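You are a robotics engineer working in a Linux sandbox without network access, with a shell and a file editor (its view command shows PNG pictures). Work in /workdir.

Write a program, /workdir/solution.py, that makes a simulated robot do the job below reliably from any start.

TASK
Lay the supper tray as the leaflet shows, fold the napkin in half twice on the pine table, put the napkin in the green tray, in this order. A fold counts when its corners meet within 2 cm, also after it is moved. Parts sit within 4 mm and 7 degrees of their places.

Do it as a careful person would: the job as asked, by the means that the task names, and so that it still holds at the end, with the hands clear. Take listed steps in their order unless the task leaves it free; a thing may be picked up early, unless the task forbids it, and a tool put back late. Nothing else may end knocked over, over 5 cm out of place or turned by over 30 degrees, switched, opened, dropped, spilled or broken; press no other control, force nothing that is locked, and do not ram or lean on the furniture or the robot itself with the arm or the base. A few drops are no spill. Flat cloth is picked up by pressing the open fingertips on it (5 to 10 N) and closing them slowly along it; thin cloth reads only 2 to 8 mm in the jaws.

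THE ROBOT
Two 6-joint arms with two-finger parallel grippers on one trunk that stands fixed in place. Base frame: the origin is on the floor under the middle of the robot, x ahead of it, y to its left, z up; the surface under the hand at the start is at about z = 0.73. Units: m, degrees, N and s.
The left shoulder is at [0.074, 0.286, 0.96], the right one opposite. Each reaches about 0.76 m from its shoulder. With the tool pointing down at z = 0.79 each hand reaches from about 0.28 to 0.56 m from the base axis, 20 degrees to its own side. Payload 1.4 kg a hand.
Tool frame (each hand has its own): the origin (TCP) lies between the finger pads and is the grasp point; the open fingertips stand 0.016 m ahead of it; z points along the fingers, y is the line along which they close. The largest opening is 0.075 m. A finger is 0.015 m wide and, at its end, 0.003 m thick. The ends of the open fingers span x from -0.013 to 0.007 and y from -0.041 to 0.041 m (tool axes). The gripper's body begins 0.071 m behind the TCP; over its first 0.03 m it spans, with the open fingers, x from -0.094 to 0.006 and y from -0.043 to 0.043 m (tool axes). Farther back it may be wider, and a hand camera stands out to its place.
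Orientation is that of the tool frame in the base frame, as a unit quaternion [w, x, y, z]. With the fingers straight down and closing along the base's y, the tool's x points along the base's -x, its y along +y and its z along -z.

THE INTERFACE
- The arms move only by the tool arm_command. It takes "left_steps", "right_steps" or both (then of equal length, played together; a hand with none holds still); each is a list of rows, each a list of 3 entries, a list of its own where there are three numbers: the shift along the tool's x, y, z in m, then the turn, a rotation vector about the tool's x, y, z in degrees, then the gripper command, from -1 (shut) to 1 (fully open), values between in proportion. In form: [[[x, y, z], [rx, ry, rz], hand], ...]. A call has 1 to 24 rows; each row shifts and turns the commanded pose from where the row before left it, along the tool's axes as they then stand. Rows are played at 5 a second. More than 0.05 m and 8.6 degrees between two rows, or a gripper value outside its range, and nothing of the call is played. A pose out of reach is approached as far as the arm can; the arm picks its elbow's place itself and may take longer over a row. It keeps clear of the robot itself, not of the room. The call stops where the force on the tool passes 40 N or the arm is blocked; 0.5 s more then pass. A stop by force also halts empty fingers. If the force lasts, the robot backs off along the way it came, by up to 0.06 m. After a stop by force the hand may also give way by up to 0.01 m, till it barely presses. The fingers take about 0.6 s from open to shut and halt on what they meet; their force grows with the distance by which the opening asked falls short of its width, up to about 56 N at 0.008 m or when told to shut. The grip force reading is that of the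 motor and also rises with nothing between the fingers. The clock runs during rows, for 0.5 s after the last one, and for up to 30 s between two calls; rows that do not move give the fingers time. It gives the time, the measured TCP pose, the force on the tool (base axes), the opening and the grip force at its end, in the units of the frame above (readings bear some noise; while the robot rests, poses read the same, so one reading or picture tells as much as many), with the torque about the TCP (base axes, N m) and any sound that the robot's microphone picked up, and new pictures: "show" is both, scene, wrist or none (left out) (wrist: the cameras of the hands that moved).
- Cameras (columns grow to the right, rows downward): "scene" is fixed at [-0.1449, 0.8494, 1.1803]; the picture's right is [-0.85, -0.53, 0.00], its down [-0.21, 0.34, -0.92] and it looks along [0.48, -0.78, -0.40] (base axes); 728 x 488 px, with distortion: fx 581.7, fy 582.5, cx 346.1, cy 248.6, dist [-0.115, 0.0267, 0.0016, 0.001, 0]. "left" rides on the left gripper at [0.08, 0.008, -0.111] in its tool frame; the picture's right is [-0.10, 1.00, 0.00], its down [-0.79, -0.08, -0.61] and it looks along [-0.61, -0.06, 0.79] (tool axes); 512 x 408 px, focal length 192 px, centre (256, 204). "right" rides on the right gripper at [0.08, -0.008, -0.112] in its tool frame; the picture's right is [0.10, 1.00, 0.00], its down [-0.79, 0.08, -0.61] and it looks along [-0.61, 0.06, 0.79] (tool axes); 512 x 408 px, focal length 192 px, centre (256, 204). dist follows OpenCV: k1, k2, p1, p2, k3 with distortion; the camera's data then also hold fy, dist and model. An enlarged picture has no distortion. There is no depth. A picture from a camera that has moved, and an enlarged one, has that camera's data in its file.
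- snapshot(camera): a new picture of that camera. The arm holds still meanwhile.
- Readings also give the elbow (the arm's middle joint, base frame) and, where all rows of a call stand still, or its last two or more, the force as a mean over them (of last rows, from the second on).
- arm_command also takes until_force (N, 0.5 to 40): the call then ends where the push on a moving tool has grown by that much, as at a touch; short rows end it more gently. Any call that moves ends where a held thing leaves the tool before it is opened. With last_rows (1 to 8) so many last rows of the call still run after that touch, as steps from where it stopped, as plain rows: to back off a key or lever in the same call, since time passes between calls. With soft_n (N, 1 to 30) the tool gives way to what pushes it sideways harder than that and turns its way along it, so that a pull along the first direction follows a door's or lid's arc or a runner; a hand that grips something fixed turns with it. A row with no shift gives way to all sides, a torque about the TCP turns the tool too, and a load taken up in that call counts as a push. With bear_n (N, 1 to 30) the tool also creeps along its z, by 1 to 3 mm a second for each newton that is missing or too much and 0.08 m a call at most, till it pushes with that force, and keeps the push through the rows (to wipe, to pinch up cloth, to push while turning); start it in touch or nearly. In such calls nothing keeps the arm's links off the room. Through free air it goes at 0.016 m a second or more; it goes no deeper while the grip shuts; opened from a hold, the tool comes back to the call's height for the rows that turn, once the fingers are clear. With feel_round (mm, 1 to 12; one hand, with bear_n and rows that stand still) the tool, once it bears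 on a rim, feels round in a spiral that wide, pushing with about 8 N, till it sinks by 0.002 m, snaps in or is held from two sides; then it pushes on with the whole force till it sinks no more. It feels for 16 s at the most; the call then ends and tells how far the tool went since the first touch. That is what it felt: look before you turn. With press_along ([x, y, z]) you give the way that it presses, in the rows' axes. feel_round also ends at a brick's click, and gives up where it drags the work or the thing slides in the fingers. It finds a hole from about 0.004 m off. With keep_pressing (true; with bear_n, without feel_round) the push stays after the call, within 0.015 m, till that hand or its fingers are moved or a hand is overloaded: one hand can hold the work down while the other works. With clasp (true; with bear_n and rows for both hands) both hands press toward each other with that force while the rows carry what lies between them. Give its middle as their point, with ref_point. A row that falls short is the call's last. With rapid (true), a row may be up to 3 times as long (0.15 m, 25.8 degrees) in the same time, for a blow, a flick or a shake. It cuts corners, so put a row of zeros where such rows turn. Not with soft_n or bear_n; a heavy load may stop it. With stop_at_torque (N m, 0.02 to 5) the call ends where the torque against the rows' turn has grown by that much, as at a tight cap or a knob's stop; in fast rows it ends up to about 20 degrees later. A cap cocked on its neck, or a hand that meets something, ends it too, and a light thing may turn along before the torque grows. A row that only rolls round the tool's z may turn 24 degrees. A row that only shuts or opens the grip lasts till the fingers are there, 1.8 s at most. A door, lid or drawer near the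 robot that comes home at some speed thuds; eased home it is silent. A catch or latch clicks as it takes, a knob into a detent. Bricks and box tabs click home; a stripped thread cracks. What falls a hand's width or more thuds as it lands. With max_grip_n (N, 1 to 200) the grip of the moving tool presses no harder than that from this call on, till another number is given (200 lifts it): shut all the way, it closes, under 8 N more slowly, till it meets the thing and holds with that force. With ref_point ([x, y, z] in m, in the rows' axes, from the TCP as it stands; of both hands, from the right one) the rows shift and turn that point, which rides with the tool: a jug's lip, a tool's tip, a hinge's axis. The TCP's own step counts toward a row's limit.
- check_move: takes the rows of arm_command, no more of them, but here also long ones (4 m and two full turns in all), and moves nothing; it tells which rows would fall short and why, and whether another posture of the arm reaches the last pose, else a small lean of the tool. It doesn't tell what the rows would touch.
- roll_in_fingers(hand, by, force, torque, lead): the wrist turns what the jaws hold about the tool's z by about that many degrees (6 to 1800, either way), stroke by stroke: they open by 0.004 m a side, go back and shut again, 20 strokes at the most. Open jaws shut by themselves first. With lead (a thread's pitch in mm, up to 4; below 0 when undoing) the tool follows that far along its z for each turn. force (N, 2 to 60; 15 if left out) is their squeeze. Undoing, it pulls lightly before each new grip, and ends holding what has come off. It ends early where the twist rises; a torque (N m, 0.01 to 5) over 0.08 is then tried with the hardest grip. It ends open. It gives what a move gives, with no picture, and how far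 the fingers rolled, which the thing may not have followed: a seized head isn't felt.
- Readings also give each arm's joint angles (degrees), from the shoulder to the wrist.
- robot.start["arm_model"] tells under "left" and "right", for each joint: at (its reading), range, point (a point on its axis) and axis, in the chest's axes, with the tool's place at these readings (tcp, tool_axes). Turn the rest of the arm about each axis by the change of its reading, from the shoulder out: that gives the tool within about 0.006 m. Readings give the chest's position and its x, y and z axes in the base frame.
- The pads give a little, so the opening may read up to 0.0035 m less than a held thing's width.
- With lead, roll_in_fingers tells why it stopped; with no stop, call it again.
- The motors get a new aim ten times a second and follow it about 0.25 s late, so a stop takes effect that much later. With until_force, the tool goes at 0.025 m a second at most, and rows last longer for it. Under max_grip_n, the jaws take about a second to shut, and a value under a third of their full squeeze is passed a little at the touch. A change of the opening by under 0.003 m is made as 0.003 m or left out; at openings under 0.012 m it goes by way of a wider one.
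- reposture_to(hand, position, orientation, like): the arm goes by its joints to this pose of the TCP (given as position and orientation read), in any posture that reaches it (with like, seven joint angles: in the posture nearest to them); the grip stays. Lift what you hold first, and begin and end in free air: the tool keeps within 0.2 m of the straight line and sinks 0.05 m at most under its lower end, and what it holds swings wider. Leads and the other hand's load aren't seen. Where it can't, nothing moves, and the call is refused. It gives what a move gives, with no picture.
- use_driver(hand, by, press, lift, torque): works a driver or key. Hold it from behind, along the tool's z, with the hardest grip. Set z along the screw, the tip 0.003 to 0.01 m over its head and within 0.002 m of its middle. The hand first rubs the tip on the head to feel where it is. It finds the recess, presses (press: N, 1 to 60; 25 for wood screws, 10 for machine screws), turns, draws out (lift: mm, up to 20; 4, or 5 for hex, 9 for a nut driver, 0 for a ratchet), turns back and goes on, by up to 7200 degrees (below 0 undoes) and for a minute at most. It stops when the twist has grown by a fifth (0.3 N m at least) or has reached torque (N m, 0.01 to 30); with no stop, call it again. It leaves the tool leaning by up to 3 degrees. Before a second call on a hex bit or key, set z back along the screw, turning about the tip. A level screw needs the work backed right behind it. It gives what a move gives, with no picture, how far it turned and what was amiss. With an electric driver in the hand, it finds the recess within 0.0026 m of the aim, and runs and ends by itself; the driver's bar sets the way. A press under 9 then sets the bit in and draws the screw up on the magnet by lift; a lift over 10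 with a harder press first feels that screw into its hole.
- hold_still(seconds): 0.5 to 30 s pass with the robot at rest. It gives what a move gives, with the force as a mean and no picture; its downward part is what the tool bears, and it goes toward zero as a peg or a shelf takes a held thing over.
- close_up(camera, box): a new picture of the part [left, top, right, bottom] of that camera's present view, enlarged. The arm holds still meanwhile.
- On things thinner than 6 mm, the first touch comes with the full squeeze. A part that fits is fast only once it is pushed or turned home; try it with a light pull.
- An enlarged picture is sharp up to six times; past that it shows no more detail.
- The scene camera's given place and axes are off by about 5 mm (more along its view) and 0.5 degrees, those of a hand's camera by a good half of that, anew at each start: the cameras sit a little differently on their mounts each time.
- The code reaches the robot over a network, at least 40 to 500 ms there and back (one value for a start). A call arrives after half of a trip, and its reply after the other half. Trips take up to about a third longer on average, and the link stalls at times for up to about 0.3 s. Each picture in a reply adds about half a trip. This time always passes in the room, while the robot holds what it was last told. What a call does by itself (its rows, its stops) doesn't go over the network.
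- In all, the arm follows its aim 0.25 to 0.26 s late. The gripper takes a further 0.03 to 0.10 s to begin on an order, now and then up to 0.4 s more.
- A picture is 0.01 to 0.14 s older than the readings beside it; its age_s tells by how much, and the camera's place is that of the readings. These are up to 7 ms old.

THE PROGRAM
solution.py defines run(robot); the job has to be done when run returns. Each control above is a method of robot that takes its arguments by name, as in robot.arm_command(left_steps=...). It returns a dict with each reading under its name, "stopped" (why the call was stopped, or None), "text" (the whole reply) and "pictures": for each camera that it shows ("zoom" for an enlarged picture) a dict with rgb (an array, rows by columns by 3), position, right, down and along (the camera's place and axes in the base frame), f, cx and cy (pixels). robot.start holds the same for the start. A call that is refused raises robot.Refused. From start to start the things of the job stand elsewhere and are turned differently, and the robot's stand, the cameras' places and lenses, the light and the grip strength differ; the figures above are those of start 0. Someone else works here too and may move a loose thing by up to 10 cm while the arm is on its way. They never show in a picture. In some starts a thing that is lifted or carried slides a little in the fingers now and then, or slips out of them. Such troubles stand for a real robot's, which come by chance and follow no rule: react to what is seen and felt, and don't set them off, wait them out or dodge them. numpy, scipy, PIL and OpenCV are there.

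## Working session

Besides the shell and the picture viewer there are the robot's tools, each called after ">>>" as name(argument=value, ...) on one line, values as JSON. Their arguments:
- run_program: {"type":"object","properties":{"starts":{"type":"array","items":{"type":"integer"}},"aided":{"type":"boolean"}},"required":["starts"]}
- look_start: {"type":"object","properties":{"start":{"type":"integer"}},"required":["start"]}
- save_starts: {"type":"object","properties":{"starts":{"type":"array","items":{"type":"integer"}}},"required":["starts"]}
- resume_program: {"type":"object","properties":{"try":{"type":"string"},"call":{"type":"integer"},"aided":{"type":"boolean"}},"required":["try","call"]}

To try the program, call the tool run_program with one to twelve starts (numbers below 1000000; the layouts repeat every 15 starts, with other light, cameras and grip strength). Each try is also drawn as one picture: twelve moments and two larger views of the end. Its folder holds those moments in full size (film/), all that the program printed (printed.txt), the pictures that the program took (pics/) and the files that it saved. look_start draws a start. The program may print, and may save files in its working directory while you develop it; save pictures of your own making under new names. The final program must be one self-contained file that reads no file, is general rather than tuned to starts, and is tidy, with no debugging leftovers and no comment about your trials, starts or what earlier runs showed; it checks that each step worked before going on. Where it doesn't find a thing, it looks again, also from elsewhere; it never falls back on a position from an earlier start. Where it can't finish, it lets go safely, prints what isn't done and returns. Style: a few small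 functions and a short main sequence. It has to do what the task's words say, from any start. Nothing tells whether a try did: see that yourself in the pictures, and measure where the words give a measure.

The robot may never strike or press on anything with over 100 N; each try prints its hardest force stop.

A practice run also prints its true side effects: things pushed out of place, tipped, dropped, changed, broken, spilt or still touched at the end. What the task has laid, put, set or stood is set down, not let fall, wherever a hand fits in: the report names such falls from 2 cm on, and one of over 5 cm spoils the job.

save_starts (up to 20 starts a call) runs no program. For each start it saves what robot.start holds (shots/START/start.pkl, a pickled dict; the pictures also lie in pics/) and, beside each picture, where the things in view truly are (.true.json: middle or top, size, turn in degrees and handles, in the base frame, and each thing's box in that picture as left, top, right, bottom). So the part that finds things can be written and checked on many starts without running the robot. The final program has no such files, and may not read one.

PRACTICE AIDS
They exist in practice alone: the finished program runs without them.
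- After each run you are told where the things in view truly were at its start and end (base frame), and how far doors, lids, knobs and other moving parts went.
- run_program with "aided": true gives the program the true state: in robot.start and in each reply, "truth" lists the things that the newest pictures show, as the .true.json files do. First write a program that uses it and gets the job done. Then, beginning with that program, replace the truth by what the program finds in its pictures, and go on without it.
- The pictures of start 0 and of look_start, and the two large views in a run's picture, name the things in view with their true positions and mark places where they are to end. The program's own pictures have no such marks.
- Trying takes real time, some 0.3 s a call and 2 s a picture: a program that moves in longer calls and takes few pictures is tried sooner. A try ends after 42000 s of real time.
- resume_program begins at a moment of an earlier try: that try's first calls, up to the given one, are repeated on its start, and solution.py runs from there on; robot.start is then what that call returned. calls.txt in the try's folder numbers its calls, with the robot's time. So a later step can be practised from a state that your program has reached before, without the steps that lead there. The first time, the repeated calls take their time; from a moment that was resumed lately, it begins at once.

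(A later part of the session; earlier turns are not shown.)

View /workdir/dev/m1.jpg

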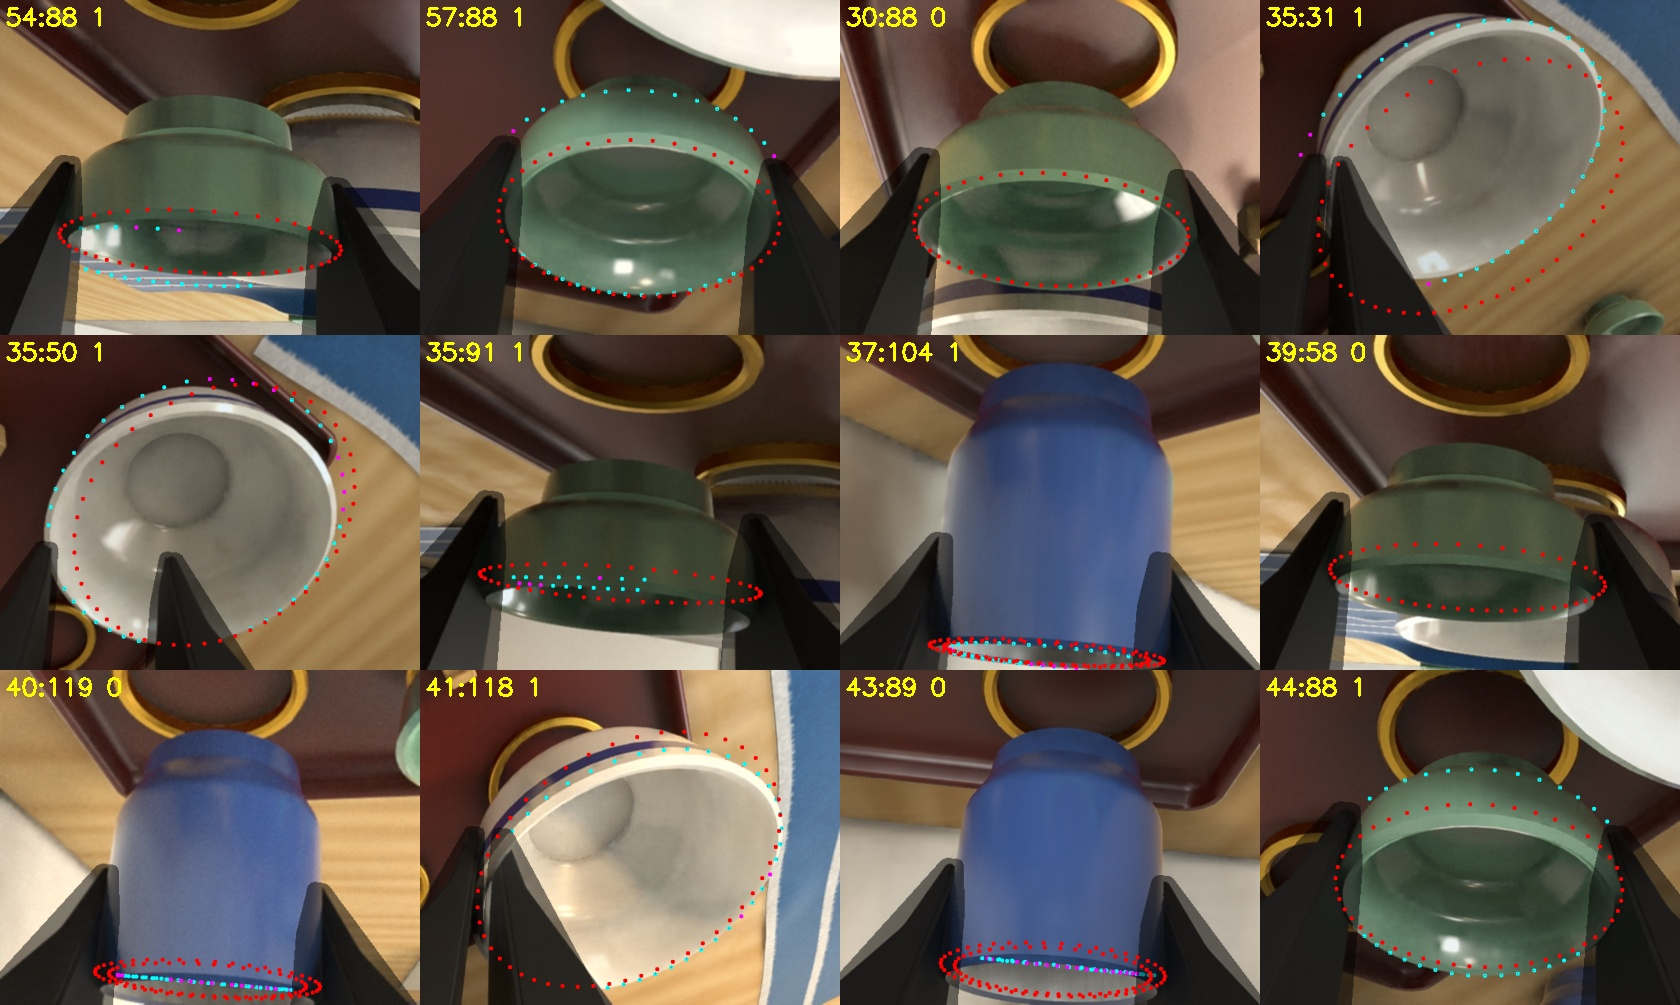

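```bash
cd /workdir; wc -l src/*; cat src/a_base.py src/b_models.py src/c_seeing.py
```

```text
  188 src/a_base.py
  106 src/b_models.py
  262 src/c_seeing.py
   91 src/d_moving.py
  102 src/e_survey.py
  153 src/f_finding.py
  138 src/g_laying.py
  100 src/h_touch.py
   98 src/i_napkin.py
  196 src/j_folding.py
 1434 total
"""Lay the supper tray, fold the napkin twice and put it in the green tray.

The arms' readings are several degrees off, so each picture of a known thing
also refines a model of each arm's errors. All poses are 4 x 4 matrices in the
base frame, and are true poses unless they are called readings.
"""
import functools
import itertools
from collections import namedtuple

import cv2
import numpy as np
from scipy import ndimage, signal
from scipy.spatial.transform import Rotation

TABLE = 0.73
HANDS = ("left", "right")
WIDE = 0.075    # largest opening of the jaws
TIP = 0.016     # how far the fingertips stand ahead of the TCP
AHEAD, LEFT, UP = np.eye(3)


class Failed(Exception):
    """A step of the job could not be done."""


# ---------------------------------------------------------------- geometry

def unit(v):
    return v / np.maximum(np.linalg.norm(v, axis=-1, keepdims=True), 1e-12)


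def turn(rotvec):
    return cv2.Rodrigues(np.array(rotvec, float))[0]


def turn_of(rotation):
    return Rotation.from_matrix(rotation).as_rotvec()


def pose(position=(0, 0, 0), rotation=np.eye(3)):
    result = np.eye(4)
    result[:3, :3], result[:3, 3] = rotation, position
    return result


def flat_pose(x, y, z=TABLE, yaw=0.0):
    return pose((x, y, z), turn(UP * np.radians(yaw)))


def yaw_of(direction):
    return np.degrees(np.arctan2(direction[1], direction[0]))


def level(frame):
    return flat_pose(*frame[:3, 3], yaw_of(frame[:3, 0]))


def lean_of(frame):
    return np.degrees(np.arccos(np.clip(frame[2, 2], -1, 1)))


def apply(frame, points):
    return np.asarray(points) @ frame[:3, :3].T + frame[:3, 3]


def shifted(frame, by):
    return pose(frame[:3, 3] + by, frame[:3, :3])


def difference(a, b):
    """The shift and the turn, in base axes, that lead from pose a to pose b."""
    return np.r_[b[:3, 3] - a[:3, 3], turn_of(b[:3, :3] @ a[:3, :3].T)]


def advanced(frame, by):
    return pose(frame[:3, 3] + by[:3], turn(by[3:]) @ frame[:3, :3])


def pointing(yaw, tilt=0.0, roll=0.0):
    """Tool axes with the fingers leaning from straight down: by tilt toward yaw, by roll to the left of it."""
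    return Rotation.from_euler("ZXY", [yaw, roll, 180 - tilt], degrees=True).as_matrix()


def tips_at(point, rotation):
    return pose(point - TIP * rotation[:, 2], rotation)


def finger_at(point, rotation, side, opening):
    """The tool's pose when the tip of the finger on that side is at the point."""
    return tips_at(point - rotation[:, 1] * np.sign(rotation[:, 1] @ side) * opening / 2, rotation)


def leaned(rotation, toward, degrees):
    return turn(np.cross(toward, UP) * np.radians(degrees)) @ rotation


def circle(radius, count=48):
    angles = np.linspace(0, 2 * np.pi, count, endpoint=False)
    return radius * np.c_[np.cos(angles), np.sin(angles), np.zeros(count)]


class Chain:
    """Kinematics of one arm; joint angles are in radians."""

    def __init__(self, model, chest):
        self.used = [j for j, axis in enumerate(model["axis"]) if any(axis)]
        self.axes = unit(np.array(model["axis"])[self.used])
        self.points = np.array(model["point"])[self.used] + chest
        self.home = np.radians(model["at"])[self.used]
        self.limits = np.radians(model["range"])[self.used]
        self.tool = pose(model["tcp"] + chest, turn(turn_of(np.transpose(model["tool_axes"]))))

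    def forward(self, joints):
        """The tool's pose and its Jacobian."""
        frame, axes, points = np.eye(4), [], []
        for axis, point, angle in zip(self.axes, self.points, joints - self.home):
            axes.append(frame[:3, :3] @ axis)
            points.append(apply(frame, point))
            rotation = turn(axis * angle)
            frame = frame @ pose(point - rotation @ point, rotation)
        frame = frame @ self.tool
        return frame, np.c_[np.cross(axes, frame[:3, 3] - points), axes].T

    def inverse(self, target, joints):
        """Joint angles that come nearest to the target, and the distance left over."""
        for _ in range(25):
            frame, jacobian = self.forward(joints)
            error = difference(frame, target)
            if np.abs(error).max() < 2e-5:
                break
            step = jacobian.T @ np.linalg.solve(jacobian @ jacobian.T + 1e-5 * np.eye(6), error)
            joints = joints + step * min(1.0, 0.5 / np.abs(step).max())
            joints[2] = max(joints[2], 0.02)
        return joints, np.linalg.norm(error)


class Estimate:
    """A Kalman filter over named groups of unknowns."""

    def __init__(self):
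        self.mean, self.cov, self.slots = np.zeros(0), np.zeros((0, 0)), {}

    def reset(self, name, mean, sigma):
        if name not in self.slots:
            self.slots[name] = len(self.mean) + np.arange(len(sigma))
            self.mean = np.pad(self.mean, (0, len(sigma)))
            self.cov = np.pad(self.cov, (0, len(sigma)))
        self.fade(name, 0.0, sigma)
        self.mean[self.slots[name]] = mean

    def fade(self, name, kept, sigma):
        """Keep only a share of a group, and add new uncertainty to it."""
        slot = self.slots[name]
        self.mean[slot] *= kept
        self.cov[slot] *= kept
        self.cov[:, slot] *= kept
        self.cov[slot, slot] += np.square(sigma)

    def get(self, name, mean=None):
        return (self.mean if mean is None else mean)[self.slots[name]]

    def put(self, name, frame, sigma):
        self.reset(name, np.r_[frame[:3, 3], turn_of(frame[:3, :3])], sigma)

    def where(self, name, mean=None):
        values = self.get(name, mean)
        return pose(values[:3], turn(values[3:]))

    def solve(self, residuals, names, mean, outlier):
        """A robust Gauss-Newton step from mean; the result is not yet taken over."""
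        errors = residuals(mean)
        jacobian = np.zeros((len(errors), len(mean)))
        for i in np.concatenate([self.slots[name] for name in names]):
            nudged = mean.copy()
            nudged[i] += 1e-6
            jacobian[:, i] = (residuals(nudged) - errors) / 1e-6
        prior, step = np.linalg.inv(self.cov), np.zeros(len(mean))
        for scale in outlier * np.array([4, 2, 1, 1, 1]):
            weighted = jacobian.T / (1 + ((errors + jacobian @ step) / scale) ** 2) ** 2
            cov = np.linalg.inv(prior + weighted @ jacobian)
            step = cov @ (prior @ (self.mean - mean) - weighted @ errors)
        return mean + step, (cov + cov.T) / 2

    def update(self, residuals, names, outlier):
        self.mean, self.cov = self.solve(residuals, names, self.mean, outlier)


# ---------------------------------------------------------------- what things look like

# An outline is the outermost of some rows of points, one under the other. Its colour falls off in
# the level direction outward. With top_only it is used only where the topmost row is outermost.
Edge = namedtuple("Edge", "rows outward colour top_only")

PINE_WARMTH, PINE_TINT = 0.39, 0.04
CONTRAST = {
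    "red": lambda r, g, b: r - 1.6 * g + 0.45 * b,
    "gold": lambda r, g, b: g - 0.6 * b,
    "green": lambda r, g, b: (1.5 * g - r - 0.5 * b) * 160 / (g + 60),
    "celadon": lambda r, g, b: 1.6 * g - r,
    "navy": lambda r, g, b: b - r,
    "white": lambda r, g, b: np.minimum(r, b),
}


def round_edge(profile, colour, top_only=False, centre=(0, 0), sense=1):
    rows = np.array([circle(radius) + [*centre, z] for radius, z in profile])
    return Edge(rows, sense * circle(1.0), colour, top_only)


def straight_edges(corners, heights, colour, trim, top_only=False):
    """The sides of an anticlockwise polygon, without its corners."""
    corners, edges = np.pad(corners, ((0, 0), (0, 1))), []
    for a, b in zip(corners, np.roll(corners, -1, axis=0)):
        along, count = unit(b - a), max(6, int(np.linalg.norm(b - a) / 0.008))
        rows = np.array([np.linspace(a + trim * along, b - trim * along, count) + z * UP for z in heights])
        edges.append(Edge(rows, np.tile(np.cross(along, UP), (count, 1)), colour, top_only))
    return edges


def rectangle(x, y):
    return np.array([(x, y), (-x, y), (-x, -y), (x, -y)])


TRAY_HALF, TRAY_FLOOR, REST_TOP = (0.085, 0.1375), 0.005, 0.0195
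GREEN_HALF, GREEN_FLOOR, GREEN_RIM = 0.105, 0.005, 0.030
STICK_HALF, STICK_THICK, STAND_TOP = 0.105, 0.007, 0.0135
NAPKIN, CLOTH = 0.322, 0.0013

# What stands in the hands' way: half its ground plan, its height, and how much it leans back.
Box = namedtuple("Box", "half height slope")
BOXES = {
    "tray": Box(TRAY_HALF, 0.012, 0),
    "green tray": Box((GREEN_HALF, GREEN_HALF), GREEN_RIM, 0),
    "stand": Box((0.032, 0.095), 0.02, 0),
    "leaflet": Box((0.09, 0.21), 0.27, 0.7),
}

# Radius and height of the rim, and of the shoulder and the foot below it.
Vessel = namedtuple("Vessel", "radius height below colour ring")
VESSELS = {
    "rice bowl": Vessel(0.0497, 0.0545, [(0.043, 0.023), (0.0243, 0)], "white", 0.0285),
    "relish dish": Vessel(0.0287, 0.0265, [(0.0273, 0.013), (0.0183, 0)], "green", 0.0225),
    "tea cup": Vessel(0.0267, 0.0575, [(0.0255, 0.013), (0.0203, 0)], "navy", 0.0245),
}
STICKS = ("first chopstick", "second chopstick")

# The leaflet's steps, as places in the tray's frame: x away from the diner, y to the diner's left.
PLACES = {
    "rice bowl": (0.0225, 0.078, TRAY_FLOOR),
    "relish dish": (0.030, -0.018, TRAY_FLOOR),
    "tea cup": (0.030, -0.094, TRAY_FLOOR),
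    "first chopstick": (-0.062, 0, REST_TOP + STICK_THICK / 2),
    "second chopstick": (-0.050, 0, REST_TOP + STICK_THICK / 2),
}
# The jaws' opening before a thing is taken, while it is held, and to let it go.
OPENINGS = {"rice bowl": (0.03, 0.005, 0.02), "relish dish": (WIDE, 0.057, 0.068),
            "tea cup": (WIDE, 0.053, 0.066), **dict.fromkeys(STICKS, (0.018, 0.006, 0.0095))}

STICK_SIDES = straight_edges([(0.0024, STICK_HALF), (-0.0024, STICK_HALF), (-0.0035, -STICK_HALF),
                              (0.0035, -STICK_HALF)], (0.003, -0.003), "white", 0.001)
BODIES = {**{name: np.concatenate(round_edge([v[:2], *v.below], v.colour).rows) for name, v in VESSELS.items()},
          **dict.fromkeys(STICKS, np.concatenate([side.rows[0] for side in STICK_SIDES]))}
EDGES = {
    # The vessels are known by their rims alone, as their glossy walls mirror what they stand on.
    "rice bowl": [round_edge([VESSELS["rice bowl"][:2]], "white")],
    "relish dish": [round_edge([VESSELS["relish dish"][:2]], "celadon")],
    "tea cup": [round_edge([(0.0267, 0.0575), (0.0255, 0.013)], "navy", True),
                round_edge([(0.0235, 0.0575)], "navy", sense=-1)],
    **dict.fromkeys(STICKS, STICK_SIDES + 4 * [STICK_SIDES[2]]),    # the thick end counts as much as a side
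    "tray": straight_edges(rectangle(*TRAY_HALF), (0.012, 0.003), "red", 0.016)
    + [round_edge([(v.ring + sense * 0.002, z) for z in (0.009, TRAY_FLOOR)], "gold", True, PLACES[name][:2], sense)
       for name, v in VESSELS.items() for sense in (1, -1)],
    "green tray": straight_edges(rectangle(GREEN_HALF, GREEN_HALF), (GREEN_RIM, 0), "green", 0.02, True),
}

# Convex pieces of the gripper in the tool's frame; a finger's y counts from its inner face.
FINGER = [
    [(0.006, 0, TIP), (0.006, 0.003, TIP), (-0.009, 0, TIP), (-0.009, 0.003, TIP),
     (0.006, 0, -0.056), (0.006, 0.022, -0.056), (-0.05, 0, -0.056), (-0.05, 0.022, -0.056)],
    [(-0.009, 0, TIP), (-0.094, 0, -0.05), (-0.094, 0.008, -0.056), (0, 0, -0.056), (0, 0.02, -0.056)],
]
PALM = list(itertools.product((-0.09, 0.006), (-0.05, 0.05), (-0.056, -0.1)))
WRIST = [list(itertools.product((0.0, 0.1), (-0.025, 0.025), (-0.1, -0.135))),
         list(itertools.product((-0.09, 0.0), (-0.045, 0.045), (-0.1, -0.2)))]
FINGER_END = np.array([(0.005, 0.0077, -0.012), (0.006, 0.0027, 0.015), (0.006, 0.0002, TIP),
                       (-0.008, 0.0002, TIP), (-0.02, 0.0002, 0.004)])


def gripper_pieces(opening):
    return [(np.array(piece) + [0, opening / 2, 0]) * [1, side, 1]
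            for piece in FINGER for side in (1, -1)] + [np.array(PALM)]


# ---------------------------------------------------------------- seeing

class Arm:
    """One arm with the estimate of its errors."""

    # Joint offsets, shift of the base, shift of the tool, shift and turn of the camera.
    SIGMA = np.r_[np.radians([0.5, 1, 1, 4, 3, 4]), [0.02] * 3, [0.006] * 3, [0.003] * 3, [0.005] * 3]
    # What those leave unexplained; it changes as the joints move.
    SLACK = np.array([0.0012] * 3 + [0.004] * 3)

    def __init__(self, robot, hand, estimate):
        start = robot.start
        self.robot, self.hand, self.estimate, self.slack = robot, hand, estimate, hand + " slack"
        self.chain = Chain(start["arm_model"][hand], np.array(start["chest position"]))
        self.joints, self.side = self.chain.home, 1 if hand == "left" else -1
        estimate.reset(hand, 0.0, self.SIGMA)
        estimate.reset(self.slack, 0.0, self.SLACK)
        self.read(start)
        self.aim, self.asked, self.load = self.reading, self.opening, 0.0
        self.mount = np.linalg.inv(self.reading) @ camera_reading(start["pictures"][hand])
        self.gains = colour_gains(start["pictures"][hand]["rgb"])
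        self.anchor()

    def anchor(self):
        """Take in that the fingertips lie within some millimetres of their reading."""
        def residuals(mean):
            return (self.tool(mean=mean) - self.reading)[:3, 3] / 0.007
        self.estimate.update(residuals, [self.hand], 9)

    def read(self, reply):
        w, x, y, z = reply[self.hand + "_orientation"]
        self.opening = reply[self.hand + "_opening"]
        self.force = np.array(reply.get(self.hand + "_mean force", reply[self.hand + "_force"]))
        self.follow(pose(reply[self.hand + "_position"], Rotation.from_quat([x, y, z, w]).as_matrix()))

    def follow(self, reading):
        joints = self.chain.inverse(reading, self.joints)[0]
        kept = np.exp(-np.linalg.norm(joints - self.joints))
        self.estimate.fade(self.slack, kept, self.SLACK * np.sqrt(1 - kept ** 2))
        self.reading, self.joints = reading, joints

    def tool(self, joints=None, mean=None):
        errors, slack = self.estimate.get(self.hand, mean), self.estimate.get(self.slack, mean)
        frame = self.chain.forward((self.joints if joints is None else joints) + errors[:6])[0]
        return pose(apply(frame, errors[9:12]) + errors[6:9] + slack[:3], turn(slack[3:]) @ frame[:3, :3])

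    def camera_in_tool(self, mean=None):
        errors = self.estimate.get(self.hand, mean)
        return pose(self.mount[:3, 3] + errors[12:15], turn(errors[15:]) @ self.mount[:3, :3])

    def joints_for(self, target):
        """The joint readings at which the tool truly has this pose, and the distance left over."""
        errors, slack = self.estimate.get(self.hand), self.estimate.get(self.slack)
        rotation = turn(-slack[3:]) @ target[:3, :3]
        position = target[:3, 3] - slack[:3] - errors[6:9] - rotation @ errors[9:12]
        joints, miss = self.chain.inverse(pose(position, rotation), self.chain.home)
        return joints - errors[:6], miss

    def reading_for(self, target):
        joints = self.joints_for(target)[0]
        return self.chain.forward(joints)[0] @ np.linalg.inv(self.tool(joints)) @ target

    def room(self, target):
        """Degrees left to the nearest joint limit, or to a stretched elbow; below 0 out of reach."""
        joints, miss = self.joints_for(target)
        low, high = self.chain.limits.T
        return -90.0 if miss > 1e-3 else np.degrees(min(*(joints - low), *(high - joints), joints[2] - 0.2))


def camera_reading(picture):
    axes = np.c_[picture["right"], picture["down"], picture["along"]]
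    return pose(picture["position"], turn(turn_of(axes)))


def hues(rgb):
    """How far each pixel tends to yellow rather than blue, and to red rather than green."""
    r, g, b = np.moveaxis(np.log(rgb + 6), -1, 0)
    return g - b, r - 1.45 * g + 0.45 * b


def colour_gains(rgb):
    """The gains that take a camera's colour cast out of a picture of the pine table."""
    rgb, gains = cv2.blur(np.float32(rgb), (3, 3)), np.ones(3)
    for _ in range(3):
        warm, tint = hues(rgb * gains)
        woody = (rgb[..., 0] > 60) & (rgb[..., 0] < 250) & (np.abs(tint - PINE_TINT) < 0.17) & (warm > 0.25)
        if woody.mean() > 0.02:
            excess = np.median(warm[woody]) - PINE_WARMTH
            gains *= np.exp([PINE_TINT - np.median(tint[woody]) - 0.45 * excess, 0, excess])
    return np.float32(gains)


class View:
    """A picture from a hand's camera. It is to be used before that hand moves on."""

    def __init__(self, arm, picture):
        arm.follow(camera_reading(picture) @ np.linalg.inv(arm.mount))
        self.arm, self.f, self.centre = arm, picture["f"], np.array([picture["cx"], picture["cy"]]) - 0.5
        self.rgb = cv2.GaussianBlur(picture["rgb"] * arm.gains, (0, 0), 0.7)

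    def camera(self, mean=None):
        return self.arm.tool(mean=mean) @ self.arm.camera_in_tool(mean)

    def pixels(self, points, camera=None):
        local = apply(np.linalg.inv(self.camera() if camera is None else camera), points)
        return self.f * local[..., :2] / np.maximum(local[..., 2:], 1e-3) + self.centre

    def on_plane(self, pixels, z):
        camera = self.camera()
        rays = np.c_[(pixels - self.centre) / self.f, np.ones(len(pixels))] @ camera[:3, :3].T
        return camera[:3, 3] + rays * (z - camera[2, 3]) / np.minimum(rays[:, 2:], -1e-3)

    def open_pixels(self):
        """1 where the hand's own gripper doesn't hide the room."""
        mask = np.ones(self.rgb.shape[:2], np.float32)
        for piece in gripper_pieces(self.arm.opening):
            outline = cv2.convexHull(np.int32(self.pixels(piece, self.arm.camera_in_tool()).round()))
            cv2.fillConvexPoly(mask, outline, 0)
            cv2.polylines(mask, [outline], True, 0, int(self.f / 50))
        return mask

    def colours(self):
        """Masks of the colours that tell the things apart."""
        warm, tint = hues(self.rgb)
        lit = self.rgb.max(axis=2) > 35
        woody = lit & (np.abs(tint) < 0.13) & (warm > 0.25)
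        wood = np.median(warm[woody]) if woody.mean() > 0.05 else PINE_WARMTH
        blue = lit & (warm < wood - 0.55) & (tint < -0.25)
        return {
            "red": lit & (tint > 0.25),
            "brown": (tint > 0.14) & (warm > 0.1),
            "green": lit & (tint < -0.16) & (warm > -0.04),
            "blue": blue,
            "cloth": lit & (warm < wood - 0.45) & (self.rgb[..., 2] > 1.18 * self.rgb[..., 0]),
            "navy": (warm < wood - 0.48) & ~ndimage.binary_dilation(blue, iterations=4),
            "wood": woody & (warm > wood - 0.14),
            "white": (np.abs(tint) < 0.1) & (warm > -0.1) & (warm < wood - 0.2) & (self.rgb[..., 1] > 70),
        }


def sample(image, pixels):
    pixels = np.float32(np.clip(pixels, -9999, 9999))
    return cv2.remap(np.float32(image), pixels[..., 0], pixels[..., 1], cv2.INTER_LINEAR)


def find_edge(view, edge, frame, camera, reach, clear):
    """Search across an edge for its step in colour: its points in view, their pixels, normals, success."""
    eye = apply(np.linalg.inv(frame), camera[:3, 3])
    outermost = np.arctan2(np.sum((edge.rows - eye) * edge.outward, axis=2), eye[2] - edge.rows[..., 2]).argmax(axis=0)
    rows = np.arange(len(outermost))
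    points = edge.rows[outermost, rows]
    pixels = view.pixels(apply(frame, points), camera)
    along = unit(view.pixels(apply(frame, points + 1e-4 * np.cross(UP, edge.outward)), camera) - pixels)
    normals = along[:, ::-1] * [-1, 1]
    scale = view.f / np.linalg.norm(points - eye, axis=1)
    offsets = np.outer(np.maximum(reach * scale, 2.5), np.linspace(-1.25, 1.25, 51))
    lines = pixels[:, None] + offsets[..., None] * normals[:, None]
    profile = np.mean([sample(view.rgb, lines + aside * along[:, None]) for aside in (-1.5, 0, 1.5)], axis=0)
    spacing = np.median(offsets[:, 1] - offsets[:, 0])
    blur = max(1.0, 0.8 / spacing)
    drop = -ndimage.gaussian_filter1d(CONTRAST[edge.colour](*np.moveaxis(profile, -1, 0)), blur, order=1)
    drop *= 2.5 * blur / (profile.mean(axis=(1, 2))[:, None] + 20)
    best = 4 + np.argmax((drop * np.exp(-np.linspace(-1, 1, 51) ** 2))[:, 4:-4], axis=1)
    found = (drop[rows, best] > 0.04) & (best > 4) & (best < 46)
    free = sample(clear, lines) > 0.99
    seen = free[:, 20:31].all(axis=1) & ~(edge.top_only & (outermost > 0))
    found &= free[rows, best - 4] & free[rows, best + 4]
    return [a[seen] for a in (points, lines[rows, best], normals / np.hypot(1, 0.0008 * scale)[:, None], found)]


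def fit(view, name, reach=0.005, least=0.55, mean=None):
    """Lay a thing's edges on the picture; if enough of them match, update its pose and the arm's errors."""
    estimate, clear = view.arm.estimate, view.open_pixels()
    for other in VESSELS.keys() & estimate.slots.keys() - {name}:
        outline = view.pixels(apply(estimate.where(other), BODIES[other]))
        if np.abs(outline).max() < 1e4:
            cv2.fillConvexPoly(clear, cv2.convexHull(np.int32(outline)), 0)
    mean = estimate.mean if mean is None else mean

    def residuals(values):
        expected = view.pixels(apply(estimate.where(name, values), points[found]), view.camera(values))
        return np.sum((expected - pixels[found]) * normals[found], axis=1)

    for width in [*np.geomspace(reach, 0.0015, 2 + int(reach / 0.004)), 0.0015]:
        parts = [find_edge(view, edge, estimate.where(name, mean), view.camera(mean), width, clear)
                 for edge in EDGES[name]]
        points, pixels, normals, found = map(np.concatenate, zip(*parts))
        if found.sum() < 12:
            return False
        mean, cov = estimate.solve(residuals, [view.arm.hand, view.arm.slack, name], mean, max(0.8, width / 0.003))
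    matched = np.sum(np.abs(residuals(mean)) < 1.0)
    TRACE("fit", view, name, mean, points, pixels, found, matched, residuals(mean))  # DEV
    if matched < max(12, least * len(found)):
        return False
    estimate.mean, estimate.cov = mean, cov
    return True


def fit_fingers(view):
    """Correct the camera's place on the hand by where the ends of the open fingers show."""
    arm = view.arm
    ends = [(FINGER_END + [0, arm.opening / 2, 0]) * [1, side, 1] for side in (1, -1)]
    slopes = np.gradient(cv2.GaussianBlur(np.log(view.rgb + 10), (0, 0), view.f / 400), axis=(1, 0))
    shifts = np.array(list(itertools.product(np.linspace(-0.07, 0.07, 85) * view.f, repeat=2)))
    seen = []
    for end in ends:
        corners = view.pixels(end, arm.camera_in_tool())
        outline = np.concatenate([np.linspace(a, b, count, endpoint=False)
                                  for a, b, count in zip(corners, corners[1:], (24, 4, 12, 12))])
        along, lines = unit(np.diff(outline, axis=0)), outline[:-1] + shifts[:, None]
        step = sample(slopes[0], lines) * along[:, 1:] - sample(slopes[1], lines) * along[:, :1]
        seen.append(corners[2] + shifts[np.sqrt(np.linalg.norm(step, axis=2)).sum(axis=1).argmax()])

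    def residuals(mean):
        expected = view.pixels([end[2] for end in ends], arm.camera_in_tool(mean))
        return np.ravel(expected - seen) / (0.003 * view.f)

    arm.estimate.update(residuals, [arm.hand], 6)
    TRACE("fingers", np.round(residuals(arm.estimate.mean), 1))  # DEV


# The table seen from above, as a grid of cells.
CELL = 0.002
GRID = np.stack(np.meshgrid(np.arange(0.1, 0.9, CELL), np.arange(-0.7, 0.6, CELL), indexing="ij"), axis=-1)


def from_above(view, z=TABLE):
    """The colour masks laid on the level plane at z; under "seen", where the view reaches."""
    pixels = view.pixels(np.dstack([GRID, np.full(GRID.shape[:2], z)]))
    seen = sample(view.open_pixels(), pixels) > 0.99
    masks = {name: seen & (sample(mask, pixels) > 0.5) for name, mask in view.colours().items()}
    return {"seen": seen, "rgb": sample(view.rgb, pixels), **masks}


def stencil(outlines, yaw, margin):
    """Grid masks of some convex outlines turned by yaw, and of a band round them."""
    size = int((np.linalg.norm(np.concatenate(outlines), axis=1).max() + margin) / CELL) + 2
    inside = np.zeros((2 * size + 1, 2 * size + 1), np.uint8)
    for outline in outlines:
        cells = outline[:, :2] @ flat_pose(0, 0, 0, yaw)[:2, :2].T / CELL + size
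        cv2.fillConvexPoly(inside, np.int32(cells[:, ::-1].round()), 1)
    distance = cv2.distanceTransform(1 - inside, cv2.DIST_L2, 3) * CELL
    return np.float32(inside), np.float32((distance > 0.4 * margin) & (distance < margin))


def best_match(mask, around, seen, outlines, yaws=(0,), margin=0.02):
    """Where the outlines are filled by one mask and surrounded by the other: (score, x, y, yaw)."""
    def share(image, kernel):
        total, visible = (cv2.filter2D(np.float32(a), -1, kernel, borderType=cv2.BORDER_CONSTANT)
                          for a in (image & seen, seen))
        return total / np.maximum(visible, 0.6 * kernel.sum())

    matches = []
    for yaw in yaws:
        inside, band = stencil(outlines, yaw, margin)
        score = share(mask, inside) * share(around, band)
        score = cv2.GaussianBlur(score, (0, 0), 2)
        cell = np.unravel_index(score.argmax(), score.shape)
        matches.append((score[cell], *GRID[cell], yaw))
    return max(matches)
```

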